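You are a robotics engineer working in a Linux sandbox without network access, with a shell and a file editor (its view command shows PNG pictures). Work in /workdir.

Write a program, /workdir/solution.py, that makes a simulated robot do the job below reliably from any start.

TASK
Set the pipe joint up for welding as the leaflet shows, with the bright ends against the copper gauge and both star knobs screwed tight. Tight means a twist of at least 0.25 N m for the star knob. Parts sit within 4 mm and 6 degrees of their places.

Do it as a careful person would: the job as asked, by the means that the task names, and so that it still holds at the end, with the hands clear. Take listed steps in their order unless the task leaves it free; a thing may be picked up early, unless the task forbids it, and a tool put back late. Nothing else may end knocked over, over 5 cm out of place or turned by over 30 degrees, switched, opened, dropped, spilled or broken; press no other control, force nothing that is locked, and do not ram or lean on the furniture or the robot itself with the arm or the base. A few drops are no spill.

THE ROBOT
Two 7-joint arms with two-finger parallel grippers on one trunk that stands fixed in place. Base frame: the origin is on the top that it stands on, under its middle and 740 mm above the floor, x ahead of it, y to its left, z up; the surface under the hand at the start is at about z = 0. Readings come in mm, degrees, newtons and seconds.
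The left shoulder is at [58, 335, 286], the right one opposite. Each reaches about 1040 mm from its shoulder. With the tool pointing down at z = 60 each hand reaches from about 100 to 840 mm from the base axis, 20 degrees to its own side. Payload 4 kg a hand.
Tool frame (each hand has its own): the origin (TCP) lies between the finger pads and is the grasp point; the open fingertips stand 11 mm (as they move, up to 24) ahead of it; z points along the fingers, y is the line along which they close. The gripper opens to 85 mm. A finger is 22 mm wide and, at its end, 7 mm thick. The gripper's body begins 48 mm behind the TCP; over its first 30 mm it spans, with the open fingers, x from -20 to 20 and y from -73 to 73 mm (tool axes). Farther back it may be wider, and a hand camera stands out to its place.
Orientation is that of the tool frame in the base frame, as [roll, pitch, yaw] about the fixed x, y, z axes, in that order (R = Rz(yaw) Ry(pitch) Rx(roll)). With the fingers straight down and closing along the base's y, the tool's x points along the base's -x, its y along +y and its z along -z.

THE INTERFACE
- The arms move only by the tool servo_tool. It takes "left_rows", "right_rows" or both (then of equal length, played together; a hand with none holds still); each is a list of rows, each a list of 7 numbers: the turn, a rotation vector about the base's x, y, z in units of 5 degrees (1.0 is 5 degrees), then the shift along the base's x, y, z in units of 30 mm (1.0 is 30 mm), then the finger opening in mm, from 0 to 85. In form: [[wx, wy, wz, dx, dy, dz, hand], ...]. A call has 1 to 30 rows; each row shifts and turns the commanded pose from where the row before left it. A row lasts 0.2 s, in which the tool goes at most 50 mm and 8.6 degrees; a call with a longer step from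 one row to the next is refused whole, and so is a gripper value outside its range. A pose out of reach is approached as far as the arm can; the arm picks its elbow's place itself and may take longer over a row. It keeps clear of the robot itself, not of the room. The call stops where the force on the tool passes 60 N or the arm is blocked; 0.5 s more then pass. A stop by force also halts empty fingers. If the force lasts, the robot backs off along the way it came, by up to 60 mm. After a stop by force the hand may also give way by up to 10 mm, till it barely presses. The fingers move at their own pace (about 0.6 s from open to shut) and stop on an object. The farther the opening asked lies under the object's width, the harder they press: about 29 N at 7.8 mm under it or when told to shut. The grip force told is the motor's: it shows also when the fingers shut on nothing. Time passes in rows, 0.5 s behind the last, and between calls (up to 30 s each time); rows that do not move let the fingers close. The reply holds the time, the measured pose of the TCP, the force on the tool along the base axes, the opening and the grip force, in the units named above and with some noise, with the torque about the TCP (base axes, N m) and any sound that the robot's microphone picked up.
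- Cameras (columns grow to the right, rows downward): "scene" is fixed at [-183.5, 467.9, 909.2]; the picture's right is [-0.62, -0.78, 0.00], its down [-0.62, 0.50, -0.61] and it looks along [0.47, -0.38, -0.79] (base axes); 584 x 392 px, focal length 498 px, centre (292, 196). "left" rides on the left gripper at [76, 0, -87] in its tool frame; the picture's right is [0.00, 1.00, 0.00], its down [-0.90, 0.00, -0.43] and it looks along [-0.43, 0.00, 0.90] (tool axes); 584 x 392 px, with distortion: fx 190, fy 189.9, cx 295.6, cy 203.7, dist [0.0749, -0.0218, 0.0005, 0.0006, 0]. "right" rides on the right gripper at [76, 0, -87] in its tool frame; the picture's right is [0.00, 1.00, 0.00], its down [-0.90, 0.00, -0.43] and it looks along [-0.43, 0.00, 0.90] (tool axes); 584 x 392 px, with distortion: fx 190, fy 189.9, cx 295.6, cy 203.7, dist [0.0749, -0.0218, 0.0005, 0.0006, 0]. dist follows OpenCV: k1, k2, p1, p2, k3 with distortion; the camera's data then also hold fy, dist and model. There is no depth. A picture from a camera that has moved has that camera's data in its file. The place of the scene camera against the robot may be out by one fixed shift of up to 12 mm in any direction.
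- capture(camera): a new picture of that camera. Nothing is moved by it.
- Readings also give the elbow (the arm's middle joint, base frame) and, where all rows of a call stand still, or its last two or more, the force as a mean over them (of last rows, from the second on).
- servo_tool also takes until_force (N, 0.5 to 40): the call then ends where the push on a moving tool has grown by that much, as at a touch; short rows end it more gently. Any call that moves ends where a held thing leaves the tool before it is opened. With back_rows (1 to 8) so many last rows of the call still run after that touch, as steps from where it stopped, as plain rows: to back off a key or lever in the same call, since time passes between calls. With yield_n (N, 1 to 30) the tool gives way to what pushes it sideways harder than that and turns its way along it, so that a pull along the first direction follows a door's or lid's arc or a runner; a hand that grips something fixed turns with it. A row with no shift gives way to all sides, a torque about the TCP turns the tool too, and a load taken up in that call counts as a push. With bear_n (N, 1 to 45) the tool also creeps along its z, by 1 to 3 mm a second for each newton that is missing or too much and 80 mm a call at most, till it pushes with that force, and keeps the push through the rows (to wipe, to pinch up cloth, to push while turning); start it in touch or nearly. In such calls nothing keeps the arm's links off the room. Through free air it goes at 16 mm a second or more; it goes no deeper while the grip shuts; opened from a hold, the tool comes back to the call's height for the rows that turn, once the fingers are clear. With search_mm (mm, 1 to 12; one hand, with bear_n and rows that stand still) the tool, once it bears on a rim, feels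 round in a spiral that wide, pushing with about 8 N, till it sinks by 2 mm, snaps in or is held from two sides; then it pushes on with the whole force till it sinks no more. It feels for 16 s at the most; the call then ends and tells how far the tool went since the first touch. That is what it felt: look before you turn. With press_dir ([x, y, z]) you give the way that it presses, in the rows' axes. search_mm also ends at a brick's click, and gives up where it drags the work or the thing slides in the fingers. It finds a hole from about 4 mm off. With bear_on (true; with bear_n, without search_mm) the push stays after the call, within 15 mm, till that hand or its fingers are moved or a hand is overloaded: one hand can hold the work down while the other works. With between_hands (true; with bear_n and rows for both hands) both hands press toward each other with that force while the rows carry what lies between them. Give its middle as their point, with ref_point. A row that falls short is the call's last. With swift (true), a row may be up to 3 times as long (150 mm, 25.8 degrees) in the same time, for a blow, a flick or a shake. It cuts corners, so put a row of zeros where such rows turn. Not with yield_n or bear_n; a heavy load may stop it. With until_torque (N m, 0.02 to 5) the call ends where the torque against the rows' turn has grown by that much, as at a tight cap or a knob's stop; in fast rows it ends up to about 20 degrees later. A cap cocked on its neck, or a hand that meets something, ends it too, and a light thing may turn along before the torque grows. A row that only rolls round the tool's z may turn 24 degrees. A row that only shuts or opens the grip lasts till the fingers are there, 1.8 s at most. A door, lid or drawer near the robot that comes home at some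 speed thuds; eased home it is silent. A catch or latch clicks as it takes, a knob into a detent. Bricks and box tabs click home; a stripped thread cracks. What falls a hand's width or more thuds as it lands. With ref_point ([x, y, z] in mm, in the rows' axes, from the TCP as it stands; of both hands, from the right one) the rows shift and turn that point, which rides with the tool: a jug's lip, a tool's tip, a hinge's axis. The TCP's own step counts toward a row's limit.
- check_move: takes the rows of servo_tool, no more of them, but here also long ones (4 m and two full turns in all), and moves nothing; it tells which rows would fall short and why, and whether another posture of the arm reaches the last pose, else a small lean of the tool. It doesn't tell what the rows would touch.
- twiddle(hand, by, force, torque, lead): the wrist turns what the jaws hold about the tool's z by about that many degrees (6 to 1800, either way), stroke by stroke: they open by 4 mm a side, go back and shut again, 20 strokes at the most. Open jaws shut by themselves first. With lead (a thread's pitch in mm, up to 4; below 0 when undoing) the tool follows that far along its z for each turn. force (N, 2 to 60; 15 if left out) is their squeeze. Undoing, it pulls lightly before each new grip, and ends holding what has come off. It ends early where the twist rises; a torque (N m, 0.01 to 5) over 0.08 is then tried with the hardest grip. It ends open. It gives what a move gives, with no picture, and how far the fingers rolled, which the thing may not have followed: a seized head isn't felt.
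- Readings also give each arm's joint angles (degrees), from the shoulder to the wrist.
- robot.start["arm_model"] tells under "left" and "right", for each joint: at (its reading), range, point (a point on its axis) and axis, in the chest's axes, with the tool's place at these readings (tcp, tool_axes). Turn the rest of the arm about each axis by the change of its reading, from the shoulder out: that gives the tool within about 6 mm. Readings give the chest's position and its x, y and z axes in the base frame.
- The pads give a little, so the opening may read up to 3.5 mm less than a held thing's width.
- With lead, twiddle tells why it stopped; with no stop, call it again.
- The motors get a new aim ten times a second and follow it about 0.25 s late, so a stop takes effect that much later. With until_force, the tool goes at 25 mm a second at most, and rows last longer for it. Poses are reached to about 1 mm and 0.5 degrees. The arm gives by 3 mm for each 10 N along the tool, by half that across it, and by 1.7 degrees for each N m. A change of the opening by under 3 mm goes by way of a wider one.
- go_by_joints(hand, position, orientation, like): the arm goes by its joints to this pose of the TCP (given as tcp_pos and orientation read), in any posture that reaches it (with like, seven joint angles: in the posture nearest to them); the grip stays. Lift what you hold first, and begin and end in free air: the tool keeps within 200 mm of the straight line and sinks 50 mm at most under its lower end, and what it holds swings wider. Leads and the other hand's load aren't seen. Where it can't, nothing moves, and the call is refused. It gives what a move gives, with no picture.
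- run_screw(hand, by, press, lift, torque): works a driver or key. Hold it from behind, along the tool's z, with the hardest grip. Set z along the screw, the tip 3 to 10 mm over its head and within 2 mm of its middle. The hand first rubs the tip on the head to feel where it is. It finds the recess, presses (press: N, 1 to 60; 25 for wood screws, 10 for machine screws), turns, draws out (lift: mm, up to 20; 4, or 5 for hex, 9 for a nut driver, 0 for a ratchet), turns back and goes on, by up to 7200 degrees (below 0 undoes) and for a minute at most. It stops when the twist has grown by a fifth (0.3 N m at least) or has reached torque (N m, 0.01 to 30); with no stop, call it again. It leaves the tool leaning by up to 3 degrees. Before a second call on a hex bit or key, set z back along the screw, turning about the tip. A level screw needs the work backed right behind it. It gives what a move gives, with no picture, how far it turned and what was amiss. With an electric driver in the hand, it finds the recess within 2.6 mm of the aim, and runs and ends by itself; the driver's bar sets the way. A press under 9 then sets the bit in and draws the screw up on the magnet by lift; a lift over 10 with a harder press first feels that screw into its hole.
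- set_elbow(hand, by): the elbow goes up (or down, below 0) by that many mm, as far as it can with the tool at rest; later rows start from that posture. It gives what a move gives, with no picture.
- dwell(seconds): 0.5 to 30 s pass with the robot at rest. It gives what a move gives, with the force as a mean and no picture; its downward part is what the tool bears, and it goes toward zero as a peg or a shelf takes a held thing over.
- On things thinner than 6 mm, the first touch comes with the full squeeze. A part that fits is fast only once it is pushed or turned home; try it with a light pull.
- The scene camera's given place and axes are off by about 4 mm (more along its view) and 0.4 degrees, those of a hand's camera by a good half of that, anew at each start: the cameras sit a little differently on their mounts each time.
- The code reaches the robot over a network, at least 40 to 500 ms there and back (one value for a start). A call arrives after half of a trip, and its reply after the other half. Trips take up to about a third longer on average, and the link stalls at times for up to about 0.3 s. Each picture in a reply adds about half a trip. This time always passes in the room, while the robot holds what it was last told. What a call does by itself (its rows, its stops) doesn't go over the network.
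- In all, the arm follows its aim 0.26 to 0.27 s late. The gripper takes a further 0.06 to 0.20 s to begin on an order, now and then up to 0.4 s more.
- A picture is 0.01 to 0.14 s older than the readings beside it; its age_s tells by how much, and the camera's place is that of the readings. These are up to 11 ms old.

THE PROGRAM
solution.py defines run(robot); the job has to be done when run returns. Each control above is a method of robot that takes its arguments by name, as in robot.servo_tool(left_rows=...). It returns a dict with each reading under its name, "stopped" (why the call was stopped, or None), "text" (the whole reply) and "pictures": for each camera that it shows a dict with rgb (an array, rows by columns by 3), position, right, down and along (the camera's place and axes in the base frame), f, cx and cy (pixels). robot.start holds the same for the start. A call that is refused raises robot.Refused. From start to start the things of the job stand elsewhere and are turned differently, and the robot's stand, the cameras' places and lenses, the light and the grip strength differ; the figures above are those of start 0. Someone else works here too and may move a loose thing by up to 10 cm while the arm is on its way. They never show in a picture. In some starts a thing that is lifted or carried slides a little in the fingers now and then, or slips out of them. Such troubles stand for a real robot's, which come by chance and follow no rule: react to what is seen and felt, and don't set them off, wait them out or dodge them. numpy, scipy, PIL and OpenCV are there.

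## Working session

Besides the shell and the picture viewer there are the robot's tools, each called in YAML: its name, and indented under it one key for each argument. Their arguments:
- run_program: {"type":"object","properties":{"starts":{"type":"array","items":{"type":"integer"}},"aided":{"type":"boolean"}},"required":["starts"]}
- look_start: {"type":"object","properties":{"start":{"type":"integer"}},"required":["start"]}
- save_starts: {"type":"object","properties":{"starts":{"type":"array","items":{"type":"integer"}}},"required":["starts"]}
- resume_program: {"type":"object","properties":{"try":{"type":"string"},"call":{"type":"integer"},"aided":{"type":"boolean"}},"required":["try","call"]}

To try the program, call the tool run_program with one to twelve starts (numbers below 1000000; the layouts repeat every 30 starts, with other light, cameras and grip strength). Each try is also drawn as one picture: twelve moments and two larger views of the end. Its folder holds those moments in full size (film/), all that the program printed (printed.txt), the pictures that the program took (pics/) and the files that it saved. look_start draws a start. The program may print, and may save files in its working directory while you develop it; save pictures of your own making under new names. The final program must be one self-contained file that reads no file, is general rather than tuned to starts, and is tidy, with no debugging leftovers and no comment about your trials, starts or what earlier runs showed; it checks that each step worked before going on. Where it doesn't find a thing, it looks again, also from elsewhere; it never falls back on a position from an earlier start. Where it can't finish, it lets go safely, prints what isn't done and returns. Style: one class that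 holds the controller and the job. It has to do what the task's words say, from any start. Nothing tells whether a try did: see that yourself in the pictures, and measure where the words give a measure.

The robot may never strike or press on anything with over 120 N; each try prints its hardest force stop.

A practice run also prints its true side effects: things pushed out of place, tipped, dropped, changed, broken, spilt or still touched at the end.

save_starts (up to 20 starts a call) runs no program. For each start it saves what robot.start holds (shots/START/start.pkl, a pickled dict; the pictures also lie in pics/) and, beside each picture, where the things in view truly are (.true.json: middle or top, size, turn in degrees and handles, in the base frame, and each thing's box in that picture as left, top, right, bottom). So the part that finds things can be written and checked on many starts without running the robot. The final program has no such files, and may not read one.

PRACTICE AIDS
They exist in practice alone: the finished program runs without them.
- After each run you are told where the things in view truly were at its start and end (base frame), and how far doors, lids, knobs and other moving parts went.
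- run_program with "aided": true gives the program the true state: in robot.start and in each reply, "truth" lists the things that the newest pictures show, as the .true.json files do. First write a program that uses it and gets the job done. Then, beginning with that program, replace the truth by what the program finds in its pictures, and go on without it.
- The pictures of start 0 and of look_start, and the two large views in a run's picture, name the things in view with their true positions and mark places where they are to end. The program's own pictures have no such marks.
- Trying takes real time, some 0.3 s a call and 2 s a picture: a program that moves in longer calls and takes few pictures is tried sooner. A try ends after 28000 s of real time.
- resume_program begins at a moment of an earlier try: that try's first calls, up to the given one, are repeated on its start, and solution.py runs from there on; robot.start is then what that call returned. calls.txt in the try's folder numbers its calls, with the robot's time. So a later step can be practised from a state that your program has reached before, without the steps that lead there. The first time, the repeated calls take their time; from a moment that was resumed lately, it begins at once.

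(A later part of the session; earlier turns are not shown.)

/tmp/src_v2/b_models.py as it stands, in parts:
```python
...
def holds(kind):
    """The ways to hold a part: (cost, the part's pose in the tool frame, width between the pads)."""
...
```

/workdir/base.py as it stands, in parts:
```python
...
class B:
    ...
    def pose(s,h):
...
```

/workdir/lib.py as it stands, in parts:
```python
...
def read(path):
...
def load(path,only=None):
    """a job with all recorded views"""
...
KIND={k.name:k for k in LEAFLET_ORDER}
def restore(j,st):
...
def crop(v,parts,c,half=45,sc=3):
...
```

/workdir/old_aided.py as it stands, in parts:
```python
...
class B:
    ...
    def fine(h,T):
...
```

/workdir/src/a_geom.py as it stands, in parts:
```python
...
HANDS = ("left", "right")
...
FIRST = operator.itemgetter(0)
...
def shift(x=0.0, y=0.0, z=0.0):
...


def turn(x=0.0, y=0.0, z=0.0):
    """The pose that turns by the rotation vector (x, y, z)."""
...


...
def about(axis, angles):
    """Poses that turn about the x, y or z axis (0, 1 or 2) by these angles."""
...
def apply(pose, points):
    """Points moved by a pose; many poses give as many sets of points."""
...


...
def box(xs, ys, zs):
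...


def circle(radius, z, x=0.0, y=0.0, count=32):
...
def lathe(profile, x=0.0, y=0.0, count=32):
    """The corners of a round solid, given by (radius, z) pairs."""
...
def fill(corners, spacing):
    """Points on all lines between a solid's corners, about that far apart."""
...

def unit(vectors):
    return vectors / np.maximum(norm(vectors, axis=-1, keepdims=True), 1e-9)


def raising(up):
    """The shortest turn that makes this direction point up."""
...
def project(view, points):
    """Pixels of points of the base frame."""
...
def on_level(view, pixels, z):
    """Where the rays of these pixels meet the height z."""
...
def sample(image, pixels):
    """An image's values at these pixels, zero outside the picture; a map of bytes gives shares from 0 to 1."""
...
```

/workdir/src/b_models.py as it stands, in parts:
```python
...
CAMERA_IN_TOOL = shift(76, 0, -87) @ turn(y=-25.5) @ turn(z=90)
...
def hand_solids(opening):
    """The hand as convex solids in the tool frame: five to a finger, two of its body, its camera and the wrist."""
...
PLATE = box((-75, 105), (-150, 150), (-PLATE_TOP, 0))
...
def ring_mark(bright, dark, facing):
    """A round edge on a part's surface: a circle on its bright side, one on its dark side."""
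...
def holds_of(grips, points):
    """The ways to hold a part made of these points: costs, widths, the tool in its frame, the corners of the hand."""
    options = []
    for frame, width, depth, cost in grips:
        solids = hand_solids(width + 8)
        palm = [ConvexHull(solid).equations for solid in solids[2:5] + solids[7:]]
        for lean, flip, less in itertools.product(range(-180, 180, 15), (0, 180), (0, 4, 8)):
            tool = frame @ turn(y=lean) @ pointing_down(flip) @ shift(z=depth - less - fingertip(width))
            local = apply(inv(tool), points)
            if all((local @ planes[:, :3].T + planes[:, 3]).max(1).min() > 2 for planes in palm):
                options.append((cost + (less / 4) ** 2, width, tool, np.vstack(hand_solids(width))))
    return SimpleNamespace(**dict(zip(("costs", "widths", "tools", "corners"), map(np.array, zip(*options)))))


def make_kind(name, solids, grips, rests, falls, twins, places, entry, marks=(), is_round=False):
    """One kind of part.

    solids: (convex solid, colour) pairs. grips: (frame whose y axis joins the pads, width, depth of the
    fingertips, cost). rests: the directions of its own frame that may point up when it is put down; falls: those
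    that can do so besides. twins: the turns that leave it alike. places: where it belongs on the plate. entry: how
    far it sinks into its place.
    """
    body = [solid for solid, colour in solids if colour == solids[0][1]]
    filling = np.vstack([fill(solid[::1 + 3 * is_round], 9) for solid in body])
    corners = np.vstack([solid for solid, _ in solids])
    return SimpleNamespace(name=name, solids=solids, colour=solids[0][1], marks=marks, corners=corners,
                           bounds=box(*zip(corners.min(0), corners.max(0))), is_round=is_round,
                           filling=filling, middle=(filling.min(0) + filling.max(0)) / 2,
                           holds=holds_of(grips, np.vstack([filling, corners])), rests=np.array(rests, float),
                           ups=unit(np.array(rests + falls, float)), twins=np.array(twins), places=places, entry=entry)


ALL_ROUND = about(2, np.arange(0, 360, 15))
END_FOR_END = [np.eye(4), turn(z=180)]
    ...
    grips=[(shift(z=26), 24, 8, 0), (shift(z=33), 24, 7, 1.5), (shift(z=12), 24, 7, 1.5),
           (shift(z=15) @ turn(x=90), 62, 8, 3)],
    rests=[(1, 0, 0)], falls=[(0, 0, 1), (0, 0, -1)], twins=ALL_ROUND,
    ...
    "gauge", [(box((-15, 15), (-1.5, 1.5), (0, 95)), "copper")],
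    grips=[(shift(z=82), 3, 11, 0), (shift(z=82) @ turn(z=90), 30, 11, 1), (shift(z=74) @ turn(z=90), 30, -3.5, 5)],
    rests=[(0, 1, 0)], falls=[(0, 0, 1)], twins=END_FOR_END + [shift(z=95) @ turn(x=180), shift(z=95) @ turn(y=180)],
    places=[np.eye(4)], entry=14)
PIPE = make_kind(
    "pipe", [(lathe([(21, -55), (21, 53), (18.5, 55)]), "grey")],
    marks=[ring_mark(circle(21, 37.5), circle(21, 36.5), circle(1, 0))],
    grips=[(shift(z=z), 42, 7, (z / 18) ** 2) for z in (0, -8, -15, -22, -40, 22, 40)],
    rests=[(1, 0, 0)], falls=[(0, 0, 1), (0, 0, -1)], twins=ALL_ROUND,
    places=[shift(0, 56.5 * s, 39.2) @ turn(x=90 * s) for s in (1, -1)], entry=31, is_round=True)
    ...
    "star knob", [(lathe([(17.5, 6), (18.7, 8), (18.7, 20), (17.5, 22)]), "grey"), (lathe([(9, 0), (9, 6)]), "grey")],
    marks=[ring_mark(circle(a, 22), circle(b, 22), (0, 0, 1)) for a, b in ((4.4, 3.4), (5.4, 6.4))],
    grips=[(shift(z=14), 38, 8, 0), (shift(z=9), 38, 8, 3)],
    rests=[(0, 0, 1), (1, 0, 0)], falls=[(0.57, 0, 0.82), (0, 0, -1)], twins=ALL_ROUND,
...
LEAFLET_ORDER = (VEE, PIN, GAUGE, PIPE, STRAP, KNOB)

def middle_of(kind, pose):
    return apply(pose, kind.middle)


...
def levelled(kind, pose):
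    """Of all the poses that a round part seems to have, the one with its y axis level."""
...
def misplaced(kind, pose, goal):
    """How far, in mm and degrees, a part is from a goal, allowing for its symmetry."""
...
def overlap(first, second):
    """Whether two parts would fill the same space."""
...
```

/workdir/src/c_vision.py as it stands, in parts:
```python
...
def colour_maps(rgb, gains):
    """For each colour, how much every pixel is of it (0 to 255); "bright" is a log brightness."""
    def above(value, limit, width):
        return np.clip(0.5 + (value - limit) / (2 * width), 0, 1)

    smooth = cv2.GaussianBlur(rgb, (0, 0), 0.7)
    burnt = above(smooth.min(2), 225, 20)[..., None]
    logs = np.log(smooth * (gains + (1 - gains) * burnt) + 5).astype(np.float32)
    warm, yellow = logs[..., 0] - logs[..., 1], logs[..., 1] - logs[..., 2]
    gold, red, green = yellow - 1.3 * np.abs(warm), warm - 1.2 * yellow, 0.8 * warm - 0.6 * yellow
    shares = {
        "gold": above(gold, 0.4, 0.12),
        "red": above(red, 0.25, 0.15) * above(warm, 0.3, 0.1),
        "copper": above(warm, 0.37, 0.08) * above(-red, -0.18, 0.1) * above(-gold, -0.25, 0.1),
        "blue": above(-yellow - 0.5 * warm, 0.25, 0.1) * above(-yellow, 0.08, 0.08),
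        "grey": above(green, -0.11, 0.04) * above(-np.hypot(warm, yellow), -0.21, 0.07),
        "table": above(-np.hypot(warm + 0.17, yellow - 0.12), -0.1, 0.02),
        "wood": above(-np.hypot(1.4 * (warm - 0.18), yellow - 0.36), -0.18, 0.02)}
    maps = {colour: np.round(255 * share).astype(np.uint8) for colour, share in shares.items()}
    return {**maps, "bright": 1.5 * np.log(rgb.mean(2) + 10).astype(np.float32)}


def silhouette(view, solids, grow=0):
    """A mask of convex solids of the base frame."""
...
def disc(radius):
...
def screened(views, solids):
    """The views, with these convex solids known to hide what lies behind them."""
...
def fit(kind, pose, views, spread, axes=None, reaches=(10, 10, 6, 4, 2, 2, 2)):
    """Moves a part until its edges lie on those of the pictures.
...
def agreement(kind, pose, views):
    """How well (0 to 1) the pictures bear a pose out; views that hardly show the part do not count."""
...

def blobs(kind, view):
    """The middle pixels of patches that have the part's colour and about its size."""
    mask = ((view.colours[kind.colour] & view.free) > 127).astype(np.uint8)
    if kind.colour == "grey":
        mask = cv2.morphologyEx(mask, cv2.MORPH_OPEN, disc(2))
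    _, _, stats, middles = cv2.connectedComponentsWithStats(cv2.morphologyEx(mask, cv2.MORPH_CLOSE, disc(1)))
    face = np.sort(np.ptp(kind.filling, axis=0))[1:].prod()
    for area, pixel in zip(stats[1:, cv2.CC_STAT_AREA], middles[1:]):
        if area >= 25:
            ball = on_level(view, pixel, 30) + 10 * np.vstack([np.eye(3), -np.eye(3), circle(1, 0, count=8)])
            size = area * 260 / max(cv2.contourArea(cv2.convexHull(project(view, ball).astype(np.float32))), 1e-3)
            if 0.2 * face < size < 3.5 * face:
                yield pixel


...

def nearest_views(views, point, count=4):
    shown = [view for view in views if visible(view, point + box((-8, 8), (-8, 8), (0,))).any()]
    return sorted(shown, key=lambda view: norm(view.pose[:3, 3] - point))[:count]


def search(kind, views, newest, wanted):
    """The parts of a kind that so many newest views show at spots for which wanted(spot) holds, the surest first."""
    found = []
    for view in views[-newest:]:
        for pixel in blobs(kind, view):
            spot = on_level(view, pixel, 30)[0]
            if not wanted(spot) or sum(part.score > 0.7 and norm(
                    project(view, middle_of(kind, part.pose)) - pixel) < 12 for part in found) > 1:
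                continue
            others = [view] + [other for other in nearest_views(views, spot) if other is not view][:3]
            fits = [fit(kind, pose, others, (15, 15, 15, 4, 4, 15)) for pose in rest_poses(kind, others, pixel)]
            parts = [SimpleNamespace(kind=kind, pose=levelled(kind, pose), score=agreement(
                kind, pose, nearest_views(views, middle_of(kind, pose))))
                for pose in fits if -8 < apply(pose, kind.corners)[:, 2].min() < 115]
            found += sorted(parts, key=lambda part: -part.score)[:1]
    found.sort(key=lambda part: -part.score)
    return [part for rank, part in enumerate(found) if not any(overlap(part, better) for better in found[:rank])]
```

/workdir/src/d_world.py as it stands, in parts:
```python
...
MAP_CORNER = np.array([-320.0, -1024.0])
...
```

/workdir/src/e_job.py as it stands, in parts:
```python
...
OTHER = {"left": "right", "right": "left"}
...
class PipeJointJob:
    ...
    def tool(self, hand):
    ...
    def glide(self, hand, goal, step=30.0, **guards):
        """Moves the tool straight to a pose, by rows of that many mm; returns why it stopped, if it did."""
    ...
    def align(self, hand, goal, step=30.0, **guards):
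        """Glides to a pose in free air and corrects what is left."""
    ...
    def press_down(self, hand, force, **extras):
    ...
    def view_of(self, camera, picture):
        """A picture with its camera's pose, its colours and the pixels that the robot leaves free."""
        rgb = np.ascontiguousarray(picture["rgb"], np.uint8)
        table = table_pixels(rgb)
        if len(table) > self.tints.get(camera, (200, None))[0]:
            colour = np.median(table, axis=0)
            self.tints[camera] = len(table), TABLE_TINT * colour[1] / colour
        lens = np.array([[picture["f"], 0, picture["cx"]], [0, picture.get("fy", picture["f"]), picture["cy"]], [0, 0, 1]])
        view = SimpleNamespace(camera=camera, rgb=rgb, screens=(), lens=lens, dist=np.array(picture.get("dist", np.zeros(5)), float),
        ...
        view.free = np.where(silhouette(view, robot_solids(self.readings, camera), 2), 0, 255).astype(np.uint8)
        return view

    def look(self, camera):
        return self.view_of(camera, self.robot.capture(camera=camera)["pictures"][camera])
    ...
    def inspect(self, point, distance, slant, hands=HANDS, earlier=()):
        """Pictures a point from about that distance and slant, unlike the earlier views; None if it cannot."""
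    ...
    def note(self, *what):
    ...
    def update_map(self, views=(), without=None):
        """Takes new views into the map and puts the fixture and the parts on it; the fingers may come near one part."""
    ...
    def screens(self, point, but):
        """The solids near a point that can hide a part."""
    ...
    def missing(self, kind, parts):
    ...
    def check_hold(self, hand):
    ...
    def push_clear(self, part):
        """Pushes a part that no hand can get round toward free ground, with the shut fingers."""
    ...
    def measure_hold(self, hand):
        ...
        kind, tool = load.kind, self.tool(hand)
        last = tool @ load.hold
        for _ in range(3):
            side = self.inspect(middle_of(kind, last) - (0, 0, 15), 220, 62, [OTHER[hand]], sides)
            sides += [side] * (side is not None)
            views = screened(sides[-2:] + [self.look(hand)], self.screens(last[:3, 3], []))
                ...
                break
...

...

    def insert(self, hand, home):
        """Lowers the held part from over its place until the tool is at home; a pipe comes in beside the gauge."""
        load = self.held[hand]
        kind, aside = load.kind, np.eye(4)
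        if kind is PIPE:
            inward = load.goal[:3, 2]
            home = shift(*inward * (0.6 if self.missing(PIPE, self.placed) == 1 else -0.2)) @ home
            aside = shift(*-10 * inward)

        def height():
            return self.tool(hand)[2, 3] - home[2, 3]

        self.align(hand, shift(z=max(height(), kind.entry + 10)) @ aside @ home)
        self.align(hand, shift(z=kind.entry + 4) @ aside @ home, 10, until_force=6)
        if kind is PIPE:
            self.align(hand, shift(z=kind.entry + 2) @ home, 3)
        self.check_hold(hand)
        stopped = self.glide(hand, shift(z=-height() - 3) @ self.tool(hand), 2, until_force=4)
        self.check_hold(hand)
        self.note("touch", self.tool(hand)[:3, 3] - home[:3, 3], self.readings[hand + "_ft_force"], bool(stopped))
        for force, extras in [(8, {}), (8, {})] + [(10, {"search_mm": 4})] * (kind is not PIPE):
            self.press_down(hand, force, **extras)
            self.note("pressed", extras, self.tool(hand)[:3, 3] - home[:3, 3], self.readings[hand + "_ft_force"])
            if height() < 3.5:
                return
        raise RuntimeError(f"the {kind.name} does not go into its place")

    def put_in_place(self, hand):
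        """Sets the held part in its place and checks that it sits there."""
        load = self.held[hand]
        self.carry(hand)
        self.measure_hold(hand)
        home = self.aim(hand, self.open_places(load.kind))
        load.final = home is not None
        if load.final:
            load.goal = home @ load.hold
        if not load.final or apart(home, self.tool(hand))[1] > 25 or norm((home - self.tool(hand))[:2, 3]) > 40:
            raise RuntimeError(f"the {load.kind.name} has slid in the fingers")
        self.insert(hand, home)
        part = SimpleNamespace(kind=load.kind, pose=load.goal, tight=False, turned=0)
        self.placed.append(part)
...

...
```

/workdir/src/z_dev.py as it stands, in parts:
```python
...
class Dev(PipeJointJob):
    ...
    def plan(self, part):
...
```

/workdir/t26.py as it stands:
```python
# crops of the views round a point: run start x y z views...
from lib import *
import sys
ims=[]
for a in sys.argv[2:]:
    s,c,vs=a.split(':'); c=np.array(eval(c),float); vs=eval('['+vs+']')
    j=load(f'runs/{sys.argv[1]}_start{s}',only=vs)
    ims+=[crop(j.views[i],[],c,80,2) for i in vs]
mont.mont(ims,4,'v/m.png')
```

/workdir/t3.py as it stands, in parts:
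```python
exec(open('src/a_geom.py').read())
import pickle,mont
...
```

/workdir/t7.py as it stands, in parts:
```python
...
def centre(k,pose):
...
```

```bash
cd /workdir && for s in 18 22 41 17; do echo "== $s"; grep -v EXTRA runs/012_start$s/log.txt | awk '/plan pipe/{p=1} /plan clamp/{p=0} p' | grep -E "in hand|touch|pressed|verify|plan|TROUBLE" | sed 's/  */ /g; s/\[ /[/g' | cut -c1-150; done; tail -30 runs/012_start41/printed.txt | cut -c1-200
```

```text
== 18
[602 v70 c285] plan pipe right 1 [11.6 0.1 0.7] 42 60 [0. 0. -1.] [-0. -0. -1.] 128
[630 v73 c299] in hand 2 0.59 [-1.3 -0.1 -0.5] [0. 0.3 -0. ]
[647 v73 c307] touch [0.3 -0.6 1. ] [0.9, 0.3, -3.7] True
[649 v73 c308] pressed {} [1. -0.4 0.5] [-0.6, -3.2, 5.6]
[654 v75 c313] verify pipe [71. 68. 70. 53.] [0.7 -0.7 -0.1] 0.1
[666 v77 c319] plan pipe left 1 [11.6 0.2 0.7] 42 60 [-0. -0. -1.] [-0. -0. -1.] 92
[702 v80 c337] in hand 2 0.68 [-2.4 0.2 1.4] [-0. -0.3 -0.3]
[717 v80 c345] touch [-0.8 0.6 16.8] [-0.1, 2.5, -2.9] True
[719 v80 c346] pressed {} [-0.3 0.9 10.8] [0.7, 5.7, -2.0]
[720 v80 c347] pressed {} [0.3 1.5 5.4] [0.5, 5.4, -0.5]
[720 v80 c347] TROUBLE the pipe does not go into its place
[730 v82 c353] in hand 2 0.66 [0.3 0.3 0.4] [0. -0.1 0. ]
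[747 v82 c361] touch [-0.2 0.9 5.1] [0.4, 0.4, -3.0] True
[748 v82 c362] pressed {} [0.2 1. -0.9] [-0.9, 3.3, 3.7]
[753 v84 c367] verify pipe [71. 64. 57. 43.] [-0.2 0.6 -2.3] 1.2
== 22
[624 v64 c267] plan pipe right 1 [11.7 0.2 0.7] 42 60 [-0. 0. -1.] [-0. -0. -1.] 134
[657 v65 c280] TROUBLE the right arm was stopped on its way: stopped (right hand): the held thing left the tool; the commanded pose is now the measure
[664 v67 c285] plan pipe right 1 [11.6 0.2 0.7] 42 60 [-0. 0. -1.] [-0. -0. -1.] 124
[705 v70 c300] in hand 2 0.68 [0.6 0. -0.1] [-0. -0.7 0. ]
[726 v70 c309] touch [0.5 0.3 1.1] [0.0, -0.5, -2.4] True
[728 v70 c310] pressed {} [0.7 1.3 0.5] [-0.4, -0.9, 5.6]
[733 v72 c315] verify pipe [70. 64. 53. 44.] [0.4 0.2 -1. ] 1.5
[749 v74 c321] plan pipe left 1 [11.6 0.2 0.7] 42 60 [-0. 0. -1.] [-0. -0. -1.] 60
[795 v77 c338] in hand 2 0.62 [-3.1 0.6 2. ] [-0. -0.6 -0.2]
[817 v77 c348] touch [-0.8 -0.1 -0.2] [0.6, -0.1, -2.1] True
[818 v77 c349] pressed {} [-0.9 -0.3 -0.4] [-1.4, 2.0, 4.8]
[824 v79 c354] verify pipe [70. 66. 15. 44.] [-0.7 0.6 -2.1] 1.8
== 41
[678 v67 c322] plan pipe right 1 [11.9 0.8 0.7] 42 60 [-0.3 0. -1. ] [-0. -0. -1.] 138
[701 v68 c335] TROUBLE injected drop
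[717 v71 c342] plan pipe left 1 [14.3 0.7 0.7] 42 60 [0.3 0. -1. ] [-0. -0. -1.] 24
[747 v72 c359] TROUBLE injected drop
[756 v74 c364] plan pipe left 1 [16.6 0.7 0.7] 42 60 [0.3 -0. -1. ] [0.3 0. -1. ] 104
[782 v77 c380] in hand 2 0.79 [0.5 -1. 0.1] [0. 0.3 -0.3]
[799 v77 c390] touch [-0.1 -0.4 1.6] [0.0, -0.6, -2.7] True
[801 v77 c391] pressed {} [0.1 -0.7 1.5] [1.5, -0.4, 3.6]
[805 v79 c396] verify pipe [63. 59. 29. 34.] [-0. 0.2 -0.2] 1.5
[835 v81 c408] plan pipe left 1 [12. 0.9 0.8] 42 60 [-0.3 -0. -1. ] [-0. -0. -1.] 72
[866 v84 c424] in hand 2 0.61 [-1.5 -0.4 1.3] [-0. -0.3 -0.1]
[882 v84 c434] touch [-0.8 0.9 24. ] [0.1, 3.9, -3.3] True
[884 v84 c435] pressed {} [-0.7 1. 18.8] [0.6, 8.5, -0.6]
[885 v84 c436] pressed {} [-0.8 1.3 14.7] [0.4, 7.6, -0.1]
[885 v84 c436] TROUBLE the pipe does not go into its place
[894 v86 c442] in hand 2 0.75 [2.1 -0.2 0.1] [0. -1.2 0.4]
[910 v86 c450] touch [-0.6 -0.1 1. ] [0.3, -0.5, -3.3] True
[911 v86 c451] pressed {} [-0.2 -0.2 0.1] [-0.4, 0.0, 5.5]
[916 v88 c456] verify pipe [72. 71. 70. 52.] [-0. 0.5 -1. ] 0.2
== 17
[729 v72 c315] plan pipe right 1 [11.6 0.2 0.7] 42 60 [-0. 0. -1.] [-0. 0. -1.] 138
[755 v73 c328] TROUBLE injected drop
[764 v75 c333] plan pipe right 1 [11.7 0.3 0.7] 42 60 [-0. 0. -1.] [-0. 0. -1.] 136
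[803 v78 c348] in hand 2 0.72 [-0.7 -0.4 2.1] [0. 4.8 0.3]
[823 v78 c358] touch [0.2 0.8 0.9] [-0.4, -0.1, -2.6] True
[825 v78 c359] pressed {} [0.2 1.1 0.9] [-2.0, -2.8, 5.9]
[830 v80 c364] verify pipe [73. 69. 20. 45.] [-0.6 0.1 -0.4] 0.4
[848 v82 c371] plan pipe left 1 [11.8 0.4 0.7] 42 60 [-0. -0. -1.] [-0. 0. -1.] 76
[888 v85 c386] in hand 2 0.73 [1. 0.8 0.6] [-0. 0.5 0.2]
[909 v85 c396] touch [0.6 0.9 0.7] [-0.3, -0.6, -2.5] True
[911 v85 c397] pressed {} [0.8 0. 0.3] [-1.5, -0.2, 4.4]
[916 v87 c402] verify pipe [64. 57. 51. 35.] [1. 1.2 0.3] 0.2
setback: injected drop
setback: injected drop
setback: the pipe does not go into its place
setback: injected drop
```

```bash
cd /workdir && cp -r src /tmp/src_v3 && python3 - <<'E'
import re
p='src/e_job.py'; s=open(p).read()
a=s.index('    def insert(self, hand, home):'); b=s.index('    def put_in_place(self, hand):')
new='''    def insert(self, hand, home):
        """Lowers the held part from over its place until the tool is at home, feeling for the holes if need be."""
        kind = self.held[hand].kind
        self.align(hand, shift(z=max((self.tool(hand) - home)[2, 3], kind.entry + 10)) @ home)
        self.align(hand, shift(z=kind.entry + 4) @ home, 10, until_force=6)
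        self.sink(hand, home[2, 3] - 3, 4)
        for force, extras in (8, {}), (8, {}), (10, {"search_mm": 4}):
            self.press_down(hand, force, **extras)
            self.note("pressed", extras, self.tool(hand)[:3, 3] - home[:3, 3], self.readings[hand + "_ft_force"])
            if (self.tool(hand) - home)[2, 3] < 3.5:
                return
        raise RuntimeError(f"the {kind.name} does not go into its place")

    def lay_pipe(self, hand, home):
        """Lowers the held pipe between gauge and pin, giving way to both; the second one closes the joint up."""
        inward = self.held[hand].goal[:3, 2]
        beside = shift(*-10 * inward) @ home
        self.align(hand, shift(z=max((self.tool(hand) - home)[2, 3], PIPE.entry + 10)) @ beside)
        self.align(hand, shift(z=PIPE.entry + 4) @ beside, 10, until_force=6)
        self.align(hand, shift(z=PIPE.entry + 2) @ home, 3)
        for force in (3, 3, 3, 4, 6, 8, 10):
            self.sink(hand, home[2, 3] - 4, force)
            if (self.tool(hand) - home)[2, 3] < 3.5:
                break
            push = np.dot(self.readings[hand + "_ft_force"], inward)
            self.glide(hand, shift(*np.clip(0.3 * push, -1, 1) * inward) @ self.tool(hand))
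        else:
            raise RuntimeError("the pipe does not go into its vee block")
        if self.missing(PIPE, self.placed) == 1:
            self.glide(hand, shift(z=0.8) @ self.tool(hand))
            stopped = self.glide(hand, shift(*3.5 * inward) @ self.tool(hand), 0.25, until_force=2)
            self.note("closed", bool(stopped), (self.tool(hand) - home)[:3, 3] @ inward, self.readings[hand + "_ft_force"])
        self.press_down(hand, 6)
        self.note("pressed", self.tool(hand)[:3, 3] - home[:3, 3], (self.tool(hand) - home)[:3, 3] @ inward, self.readings[hand + "_ft_force"])

    def sink(self, hand, height, force):
        """Lowers the tool toward a height until the held part touches."""
        self.check_hold(hand)
        self.glide(hand, shift(z=height - self.tool(hand)[2, 3]) @ self.tool(hand), 2, until_force=force)
        self.note("touch", round(self.tool(hand)[2, 3] - height, 1), self.readings[hand + "_ft_force"])
        self.check_hold(hand)

'''
s=s[:a]+new+s[b:]
s=s.replace("        self.insert(hand, home)\n","        (self.lay_pipe if load.kind is PIPE else self.insert)(hand, home)\n")
s=s.replace("""        last = tool @ load.hold
        for _ in range(3):
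            side = self.inspect(middle_of(kind, last) - (0, 0, 15), 220, 62, [OTHER[hand]], sides)
""","""        last, own = tool @ load.hold, SimpleNamespace(pose=tool @ CAMERA_IN_TOOL)
        for _ in range(3):
            side = self.inspect(middle_of(kind, last) - (0, 0, 15), 220, 62, [OTHER[hand]], [own] + sides)
""")
open(p,'w').write(s)
E
python3 t26.py 012 "17:(391,51,41):108,109,110,111" "21:(336,231,43):84,85" "12:(340,-100,54):58,59" "20:(342,60,75):59,60" "16:(438,141,11):-1,-2" 2>&1 | tail -3
```

```text
    local = (np.asarray(points, float) - view.pose[:3, 3]) @ view.pose[:3, :3]
                                         ^^^^^^^^^
AttributeError: 'types.SimpleNamespace' object has no attribute 'pose'
```

```bash
cd /workdir && ./lg 012 16 "plan gauge" 1 3 | head -40; python3 t26.py 012 "17:(391,51,41):108,109,110,111" "21:(336,231,43):84,85" "12:(340,-100,54):58,59" "20:(342,60,75):59,60"
```

```text
[924 v89 c431] locate gauge [438.9 318.9 53.9] [(([439. , 322.9, 54.6]), 0.86)]
[924 v89 c431] plan gauge left 1 [9.5 0. 0. ] 3 21 [-0. 0. -1.] [-0. 0. -1.] 2
[935 v90 c436] last look [0.8 1.2] 0.31
[935 v90 c436] TROUBLE the gauge is no longer where it was
[945 v92 c442] locate gauge [439. 322.9 54.6] [(([439.3, 322.6, 55.1]), 0.91)]
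[945 v92 c442] plan gauge left 1 [10.5 0. 0. ] 30 48 [0. 0. -1.] [-0. 0. -1.] 6
[956 v93 c449] last look [3.4 0.2] 0.73
[960 v93 c451] gripped 29.8 26.3 [-0.4 1.1 -0.2] [-0.2, 0.3, 0.3]
[964 v93 c453] INJECT gauge [74.7 128.9 190.4] [424. 80. 220.4]
--
[994 v96 c466] locate gauge [452.2 126.9 22.3] [(([452.6, 126.8, 22.6]), 0.83)]
[994 v96 c466] plan gauge right 2 [38.1 0.5 0. 1.7 1.9] 30 48 [0. -0.3 -1. ] [0. -0. -1.] 37
[1005 v97 c473] last look [1. 0.] 0.8
[1010 v97 c476] gripped 0.0 21.1 [-0.1 0.3 0.9] [-0.2, -0.3, -0.6]
[1013 v97 c478] TROUBLE the grip on the gauge failed
[1034 v99 c488] locate gauge [452.6 126.8 22.6] [(([452.6, 126.9, 22.8]), 0.84)]
[1034 v99 c488] plan gauge left 1 [23.6 2.9 1.9] 30 48 [0.3 0.4 -0.9] [0. -0.7 -0.7] 20
[1054 v100 c495] last look [0.7 0.3] 0.58
[1058 v100 c497] gripped 0.0 21.3 [0. 0.1 0.2] [0.4, -0.1, 0.0]
[1061 v100 c499] TROUBLE the grip on the gauge failed
[1080 v102 c505] locate gauge [452.6 126.9 22.8] [(([447.2, 131.9, 21.3]), 0.79)]
[1080 v102 c505] plan gauge left 1 [25.1 4.5 1.9] 30 48 [0.4 0.4 -0.8] [0. -0.7 -0.7] 30
[1098 v103 c512] last look [0.5 0.1] 0.64
[1102 v103 c514] gripped 0.0 21.5 [-0.1 -0.5 0.8] [-0.5, -0.4, 0.2]
[1106 v103 c517] TROUBLE the grip on the gauge failed
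--
[1126 v106 c525] locate gauge [447.2 131.9 21.3] [(([442.1, 138.4, 20.3]), 0.72)]
[1126 v106 c525] plan gauge right 1 [24.4 3.6 1.7] 30 48 [0.5 0.3 -0.8] [0. -0.7 -0.7] 18
[1148 v107 c535] last look [0.5 0.1] 0.52
[1153 v107 c537] gripped 0.1 20.7 [0.8 1.1 0.2] [0.2, 0.5, 0.2]
[1157 v107 c540] TROUBLE the grip on the gauge failed
```

View /workdir/v/m.png

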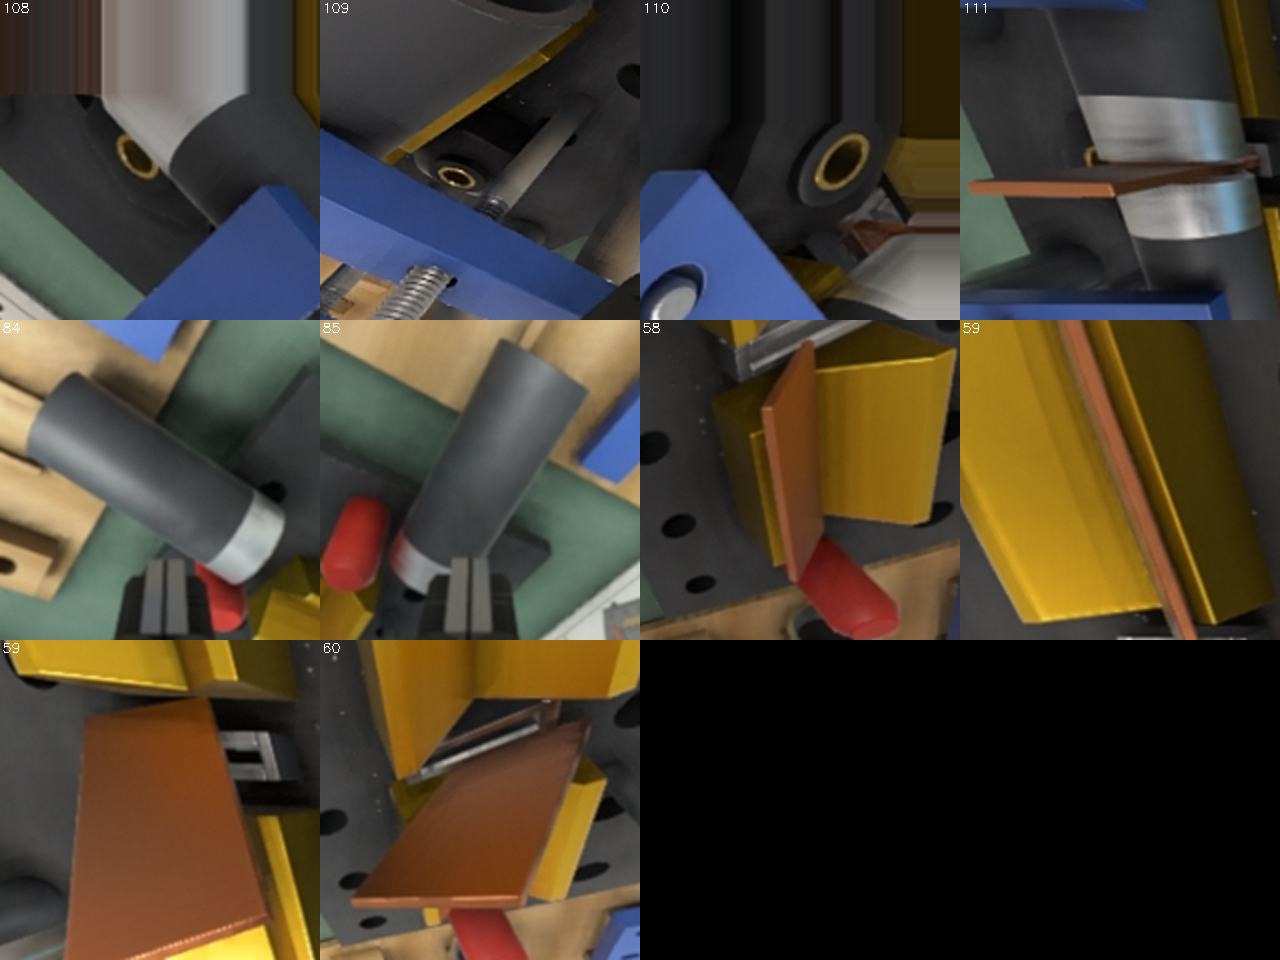

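```bash
cd /workdir && for d in runs/009_* runs/010_* runs/011_* runs/012_*; do [ -f $d/log.txt ] || continue; grep -v EXTRA $d/log.txt | awk -v d=$d '/gripped/{g=$1} /left the tool|is not in the .* hand/{ if (!seen[g]++) {printf "%s grip%s drop%s ", d, g, $1; w=1} } w && /locate|found/{ sub(/^[^]]*] /,""); gsub(/ +/," "); print substr($0,1,120); w=0 }'; done 2>/dev/null | sed 's#runs/##'
```

```text
011_start11 grip[514 drop[517 locate stop pin [ 192. -413.9 25. ] [(([ 132.8, -417. , 12.9]), 0.85)]
011_start3 grip[285 drop[295 locate stop pin [158. -45. 25.] [(([166. , -39.3, 12.5]), 0.91)]
011_start7 grip[430 drop[436 locate stop pin [ 316.2 -397.4 25. ] [(([ 282.8, -385.9, 38.8]), 0.93)]
011_start9 grip[159 drop[165 locate vee block [ 389.1 -246.7 25. ] [(([ 331.4, -382.4, 14.8]), 0.92)]
012_start17 grip[420 drop[436 locate stop pin [229.7 35.5 12. ] [(([212.3, -32.8, 38.9]), 0.9), (([105.7, 135.7, 14.4]), 0.49)]
012_start17 grip[1008 drop[1012 locate clamp strap [ 426.2 -200.6 6. ] [(([ 425.8, -200.7, 25. ]), 0.98)]
012_start20 grip[260 drop[263 locate stop pin [473. 477.8 12. ] [(([473.8, 477.7, 38.4]), 0.9)]
012_start21 grip[225 drop[241 locate vee block [298. 0.2 31. ] [(([297.9, -0.3, 39.3]), 0.5), (([293. , 111.7, 35.4]), 0.3)]
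012_start22 grip[653 drop[657 locate pipe [ 366.6 -257.7 21. ] [(([ 360. , -265.3, 30.6]), 0.86), (([ 344.7, -130.5, 63.1]), 0.22)]
```

```bash
cd /workdir && cat > t25.py <<'E'
# map round the part of the last plan mark + plan + push
from lib import *
import sys
rows=[]
for a in sys.argv[1:]:
    path='runs/'+a.replace('/','_start')
    R=read(path); m=[m for m in R['marks'] if m[0]=='plan'][-1]; n=m[3]['view']
    j=load(path,only=(n-2,n-1)); kind=KIND[m[1]]
    j.note=lambda *a:print('   ',*[str(x).replace('array','') for x in a])
    restore(j,m[3]); j.held=dict.fromkeys(HANDS); part=[p for p in j.loose if np.allclose(p.pose,m[2])][0]; j.update_map(without=part)
    c=middle_of(kind,part.pose); print(a,m[1],c,part.pose[:3,2])
    o=(c[:2]-MAP_CORNER).astype(int)-80
    im=cv2.applyColorMap(np.minimum(j.fine[o[0]:o[0]+160,o[1]:o[1]+160]*4,255).astype(np.uint8),cv2.COLORMAP_TURBO)
    for p in apply(part.pose,kind.corners): im[tuple((p[:2]-MAP_CORNER).astype(int)-o)]=255
    rows.append(np.hstack([cv2.resize(im[::-1,::-1],None,fx=2,fy=2,interpolation=0)]+[crop(v,[(kind,part.pose)],c,80,2) for v in j.views[n-2:n]]))
    t=time.time(); j.plan(part); print('  plan',round(time.time()-t,1))
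    j.travel=lambda *a:1/0
    t=time.time()
    try: j.push_clear(part)
    except Exception as e: print('  ',repr(e),round(time.time()-t,1))
cv2.imwrite('v/a.png',np.vstack(rows))
E
python3 t25.py 012/19 012/43 012/16 011/13
```

```text
012/19 stop pin [ 500.11 -310.79   12.62] [ 0.02 -1.   -0.01]
  plan 2.7
   RuntimeError('no hand can take the stop pin') 0.2
012/43 stop pin [ 414.08 -212.35   11.76] [1. 0. 0.]
  plan 2.3
   RuntimeError('no hand can take the stop pin') 0.2
012/16 gauge [438.49 141.27   9.41] [-0.84 -0.55  0.02]
  plan 0.4
   RuntimeError('no hand can take the gauge') 0.0
011/13 stop pin [252.68 -38.86  12.19] [-0.49 -0.87 -0.02]
  plan 2.8
   RuntimeError('no hand can take the stop pin') 0.5
```

View /workdir/v/a.png

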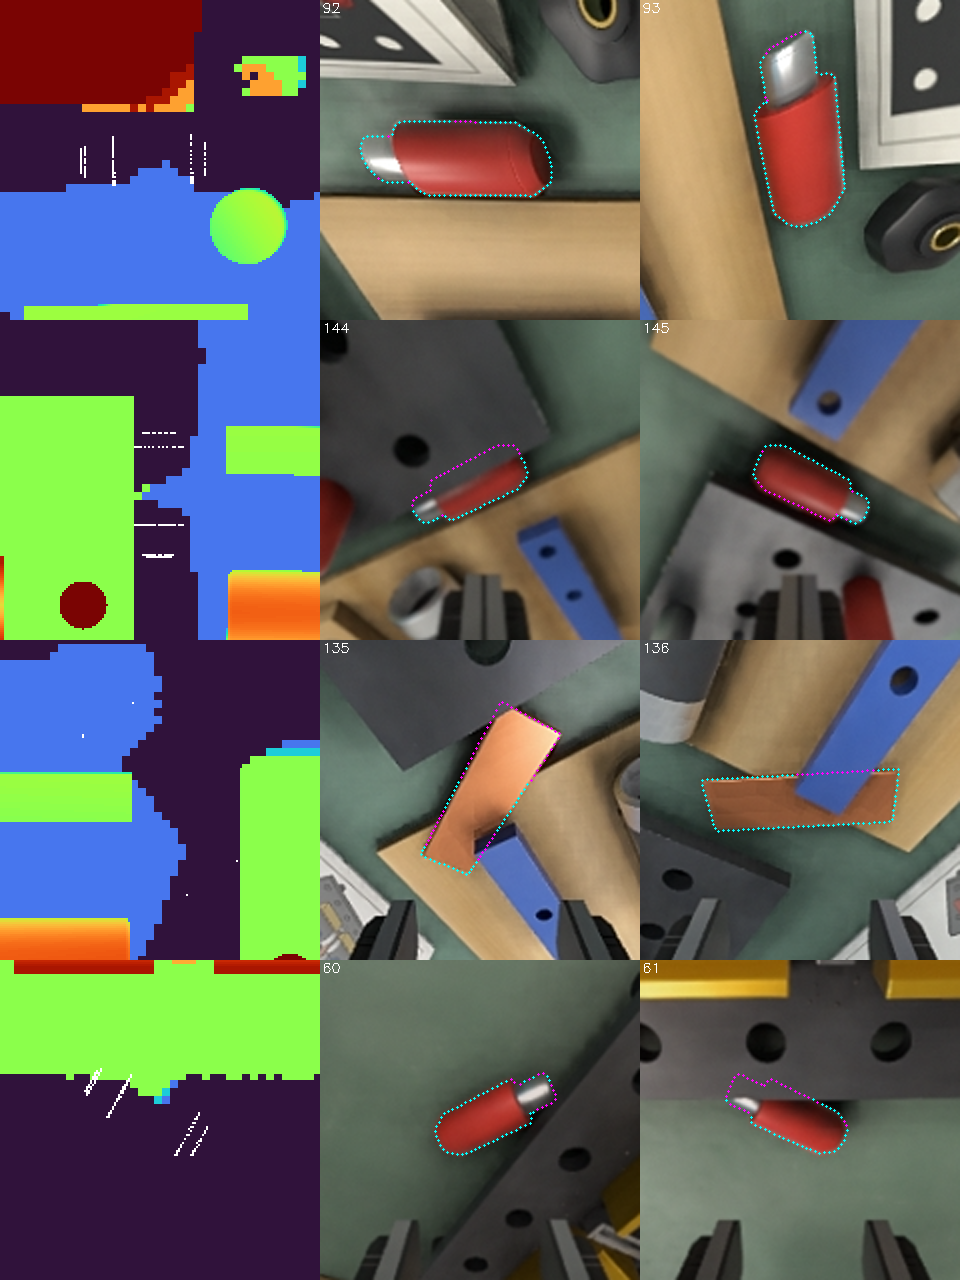

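```bash
cd /workdir && nproc && cat > t27.py <<'E'
# replay every locate (first two views) -> best candidates; saves results for comparison
from lib import *
import sys, multiprocessing as mp
def one(path):
    out=[]
    R=read(path); marks=[m for m in R['marks'] if m[0]=='locate']
    want=set(i for m in marks for i in (m[3]['view'],m[3]['view']+1))
    j=load(path,only=want); j.note=lambda *a:None
    for m in marks:
        n=m[3]['view']
        if n+1>=len(j.views): continue
        kind=KIND[m[1]]; st=m[3]
        j.loose,j.placed=[[SimpleNamespace(kind=KIND[a],pose=p) for a,p in st[k]] for k in ('loose','placed')]
        spot=middle_of(kind,m[2]); alike=[o for o in j.loose if o.kind is kind]
        t=time.time()
        views=screened(j.views[n:n+2],j.screens(spot,alike))
        found=search(kind,views,2,lambda at:norm(at-spot)<190,*([True] if len(sys.argv)>2 and sys.argv[2]=='new' else []))
        found=[f for f in found if not any(overlap(f,o) for o in j.loose+j.placed if not np.allclose(o.pose,m[2]))]
        out.append((path[5:],n,m[1],[(middle_of(kind,f.pose),f.score,f.pose) for f in found[:3]],time.time()-t))
    return out
if __name__=='__main__':
    paths=sorted(glob.glob('runs/012_*')+glob.glob('runs/011_*'))
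    paths=[p for p in paths if glob.glob(p+'/record.pkl')]
    with mp.Pool(4) as P: res=sum(P.map(one,paths,1),[])
    pickle.dump(res,open(sys.argv[1],'wb')); print(len(res),'mean time',np.mean([r[4] for r in res]))
E
export OMP_NUM_THREADS=1 OPENBLAS_NUM_THREADS=1; time python3 t27.py /tmp/loc_old.pkl
```

```text
2
329 mean time 1.1662542747509153
real	2m12.920s
user	3m55.100s
sys	0m3.612s
```

```bash
cd /workdir && python3 - <<'E'
def sub(p,a,b,n=1):
    s=open(p).read(); assert s.count(a)>=1,(p,a); open(p,'w').write(s.replace(a,b) if n==0 else s.replace(a,b,n))
def between(p,a,b,new):
    s=open(p).read(); i=s.index(a); j=s.index(b,i) if b else len(s); open(p,'w').write(s[:i]+new+s[j:])
m='src/b_models.py'
sub(m,'''options.append((cost + (less / 4) ** 2, width, tool, np.vstack(hand_solids(width))))
    return SimpleNamespace(**dict(zip(("costs", "widths", "tools", "corners"), map(np.array, zip(*options)))))
''','''options.append((cost + (less / 4) ** 2, width, depth - less, tool, np.vstack(hand_solids(width))))
    return SimpleNamespace(**dict(zip(("costs", "widths", "depths", "tools", "corners"), map(np.array, zip(*options)))))


def leans_of(ups, twins):
    """Directions of a part's frame, spread evenly and unlike these, that may point up when it leans on something."""
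    chosen = list(ups)
    for up in unit(box(*[(0, -1, 1, -2.5, 2.5)] * 3)[1:]):
        if (twins[:, :3, :3] @ up @ np.transpose(chosen)).max() < 0.96:
            chosen.append(up)
    return chosen[len(ups):]
''')
between(m,'def make_kind(','ALL_ROUND =','''def make_kind(name, solids, grips, rests, falls, twins, places, entry, marks=(), tells=(), is_round=False):
    """One kind of part.

    solids: (convex solid, colour) pairs. grips: (frame whose y axis joins the pads, width, depth of the
    fingertips, cost). rests: the directions of its own frame that may point up when it is put down; falls: those
    that can do so besides. twins: the turns that leave it alike. places: where it belongs on the plate. entry: how
    far it sinks into its place. tells: (points, colour) of patches, besides its body, by which it can be spotted.
    """
    colour, twins, ups = solids[0][1], np.array(twins), unit(np.array(rests + falls, float))
    filling = np.vstack([fill(solid[::1 + 3 * is_round], 9) for solid, each in solids if each == colour])
    corners = np.vstack([solid for solid, _ in solids])
    return SimpleNamespace(
        name=name, solids=solids, colour=colour, marks=marks, tells=[(filling, colour.replace("grey", "iron")), *tells],
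        corners=corners, bounds=box(*zip(corners.min(0), corners.max(0))), filling=filling, middle=centre(filling),
        is_round=is_round, twins=twins, holds=holds_of(grips, np.vstack([filling, corners])),
        rests=np.array(rests, float), ups=ups, leans=leans_of(ups, twins), places=places, entry=entry)


''')
sub(m,'''           (shift(z=15) @ turn(x=90), 62, 8, 3)],''','''           (shift(z=15) @ turn(x=90), 62, 8, 3), (shift(x=6, z=15) @ turn(x=90), 62, 8, 6)],''')
sub(m,'''    grips=[(shift(z=82), 3, 11, 0), (shift(z=82) @ turn(z=90), 30, 11, 1), (shift(z=74) @ turn(z=90), 30, -3.5, 5)],
''','''    grips=[(shift(z=82), 3, 11, 0), (shift(z=82) @ turn(z=90), 30, 11, 1)]
    + [(shift(z=z) @ turn(z=90), 30, -3.5, cost) for z, cost in ((74, 5), (86, 8), (55, 8))],
''')
sub(m,'''    marks=[ring_mark(circle(21, 37.5), circle(21, 36.5), circle(1, 0))],
''','''    marks=[ring_mark(circle(21, 37.5), circle(21, 36.5), circle(1, 0))],
    tells=[(lathe([(21, 37), (10, 46), (21, 55)], count=16), "silver")],
''')
sub(m,'''    marks=[ring_mark(circle(a, 22), circle(b, 22), (0, 0, 1)) for a, b in ((4.4, 3.4), (5.4, 6.4))],
''','''    marks=[ring_mark(circle(a, z), circle(b, z), (0, 0, z - 11)) for a, b in ((4.4, 3.4), (5.4, 6.4)) for z in (0, 22)],
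    tells=[(circle(5.8, z), "gold") for z in (0, 22)],
''')
sub(m,'''def middle_of(kind, pose):''','''def part_at(kind, pose, score=0.0):
    return SimpleNamespace(kind=kind, pose=pose, score=score, views=[], turned=0, tight=False)


def middle_of(kind, pose):''')
sub('src/a_geom.py','''def unit(vectors):''','''def centre(points):
    return (points.min(0) + points.max(0)) / 2


def unit(vectors):''')
v='src/c_vision.py'
sub(v,'''    maps = {colour: np.round''','''    shares["silver"] = shares["grey"] * above(logs[..., 1] - np.median(logs[..., 1]), 0.3, 0.15)
    maps = {colour: np.round''')
between(v,'def blobs(kind, view):','def nearest_views(','''def blobs(view, points, colour):
    """The middle pixels of patches that have a colour and about the size of a thing made of these points."""
    mask = ((view.colours[colour] & view.free) > 127).astype(np.uint8)
    if colour in ("iron", "silver"):
        mask = cv2.morphologyEx(mask, cv2.MORPH_OPEN, disc(2))
    _, _, stats, middles = cv2.connectedComponentsWithStats(cv2.morphologyEx(mask, cv2.MORPH_CLOSE, disc(1)))
    face = np.sort(np.ptp(points, axis=0))[1:].prod()
    for area, pixel in zip(stats[1:, cv2.CC_STAT_AREA], middles[1:]):
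        if area >= 25:
            ball = on_level(view, pixel, 30) + 10 * np.vstack([np.eye(3), -np.eye(3), circle(1, 0, count=8)])
            size = area * 260 / max(cv2.contourArea(cv2.convexHull(project(view, ball).astype(np.float32))), 1e-3)
            if 0.2 * face < size < 4 * face:
                yield pixel


def rest_poses(kind, ups, views, pixel, points, colour):
    """The ways to lie behind a pixel of the first view in which these points of a part cover most of their colour."""
    middle, best = centre(points), []
    inner = 0.85 * points[::len(points) // 70 + 1] + 0.15 * middle
    for up in ups:
        laid = about(2, np.arange(0, 360, 12)) @ raising(up) @ shift(*-middle)
        drop = apply(laid[0], kind.corners)[:, 2].min()
        poses = np.vstack([shift(*on_level(views[0], pixel, floor - drop)[0]) @ laid for floor in range(0, 91, 10)])
        clouds = [project(view, apply(poses, inner)) for view in views]
        shares = np.array([((sample(view.colours[colour], cloud) - 0.5) * sample(view.free, cloud)).mean(1)
                           for view, cloud in zip(views, clouds)])
        spreads = np.array([cloud - cloud.mean(1, keepdims=True) for cloud in clouds])
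        sizes = np.linalg.det(spreads.swapaxes(2, 3) @ spreads).clip(0) ** 0.25
        weights = np.r_[2, np.ones(len(views) - 1)]
        matches = weights @ (shares.clip(-0.1) * sizes)
        index = matches.argmax()
        if weights @ shares[:, index].clip(-0.1) > 0.3:
            best.append((matches[index], poses[index]))
    for match, pose in sorted(best, key=FIRST)[-4:]:
        if match > 0.5 * max(map(FIRST, best)):
            yield pose
            turned = shift(*apply(pose, middle)) @ turn(z=180) @ shift(*-apply(pose, middle)) @ pose
            if misplaced(kind, turned, pose)[1] > 20:
                yield turned


''')
between(v,'def search(',None,'''def search(kind, views, newest, wanted, thorough):
    """The parts of a kind that so many newest views show at spots for which wanted(spot) holds, the surest first.

    A thorough search also finds parts that lean on something, and grey ones on the grey plate.
    """
    found = []
    for tell, view in itertools.product(kind.tells[:None if thorough else 1], views[-newest:]):
        for pixel in blobs(view, *tell):
            spot = on_level(view, pixel, 30)[0]
            if not wanted(spot) or sum(part.score > 0.7 and norm(
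                    project(view, apply(part.pose, centre(tell[0]))) - pixel) < 12 for part in found) > 1:
                continue
            others = [view] + [other for other in nearest_views(views, spot) if other is not view][:3]
            fits = [fit(kind, pose, others, (15, 15, 15, tilt, tilt, 15))
                    for ups, tilt in [(kind.ups, 4)] + [(kind.leans, 12)] * thorough
                    for pose in rest_poses(kind, ups, others, pixel, *tell)]
            parts = [part_at(kind, levelled(kind, pose), agreement(kind, pose, nearest_views(views, middle_of(kind, pose))))
                     for pose in fits if -8 < apply(pose, kind.corners)[:, 2].min() < 115]
            found += sorted(parts, key=lambda part: -part.score)[:1]
    found.sort(key=lambda part: -part.score)
    return [part for rank, part in enumerate(found) if not any(overlap(part, better) for better in found[:rank])]
''')
e='src/e_job.py'
sub(e,'''        return view

    def look''','''        plate = silhouette(view, [] if self.plate is None else [apply(self.plate, PLATE)], 2)
        view.colours["iron"] = np.where(plate, view.colours["grey"].clip(max=127), view.colours["grey"])
        return view

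    def look''')
E
sed -i "s/,\*(\[True\] if len(sys.argv)>2 and sys.argv\[2\]=='new' else \[\]))/,len(sys.argv)>2)/; s/mp.Pool(4)/mp.Pool(2)/" t27.py
cat > t28.py <<'E'
import pickle,sys,numpy as np
np.set_printoptions(suppress=True,precision=0)
A,B=[pickle.load(open(f,'rb')) for f in sys.argv[1:3]]
f=lambda r:' '.join(f'{c[0]}{c[1]:.2f}' for c in r[3][:2])
n=0;d=[]
for a,b in zip(A,B):
    sa,sb=[r[3][0][1] if r[3] else 0 for r in (a,b)]
    d.append(sb-sa)
    if abs(sa-sb)>0.09 and max(sa,sb)>0.5 and (min(sa,sb)<0.72 or 'v' in sys.argv): print(a[0],a[1],a[2],'|',f(a),'|',f(b),round(b[4],1))
print(np.mean(d))
E
python3 -c "
from lib import *
print([(k.name,len(k.leans),len(k.holds.costs)) for k in LEAFLET_ORDER])"
export OMP_NUM_THREADS=1 OPENBLAS_NUM_THREADS=1; time python3 t27.py /tmp/loc_new.pkl && python3 t28.py /tmp/loc_old.pkl /tmp/loc_new.pkl
```

```text
[('vee block', 35, 608), ('stop pin', 6, 720), ('gauge', 18, 642), ('pipe', 6, 780), ('clamp strap', 36, 482), ('star knob', 4, 288)]
329 mean time 0.5403434375136819
011_start15 54 gauge | [440. 420.  54.]0.78 [451. 417.  69.]0.32 | [440. 423.  56.]0.65 0.1
012_start16 33 vee block | [ 463. -197.   25.]0.78 | [ 462. -187.   39.]0.33 1.0
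012_start16 40 vee block | [ 595. -273.   26.]0.39 | [ 594. -273.   26.]0.64 0.4
012_start21 30 vee block | [298.  -0.  39.]0.50 | [298.  -0.  46.]0.60 [289. 109.  27.]0.30 1.3
012_start21 59 gauge | [384. 430.  44.]0.31 | [389. 421.  64.]0.69 0.1
012_start21 83 pipe | [497. 139.  14.]0.45 [324. 152.  20.]0.30 | [335. 231.  43.]0.79 [483. 154.  46.]0.17 0.9
012_start21 98 pipe | [335. 196.  51.]0.41 | [335. 231.  43.]0.78 0.4
012_start21 121 pipe | [333. 202.  46.]0.38 [325. 132.  41.]0.26 | [335. 231.  43.]0.77 [474. 192.  86.]0.15 0.7
012_start21 146 pipe | [487. 145.  52.]0.32 [317. 156.  25.]0.30 | [335. 231.  43.]0.81 [475. 177.  92.]0.16 0.7
012_start21 160 pipe |  | [335. 231.  43.]0.82 0.4
012_start22 28 vee block | [ 180. -371.   31.]0.53 | [ 181. -372.   26.]0.83 0.9
012_start22 55 gauge | [439. 369.  55.]0.85 | [439. 372.  80.]0.49 0.1
0.005049697114310202
real	1m58.148s
user	3m28.058s
sys	0m2.355s
```

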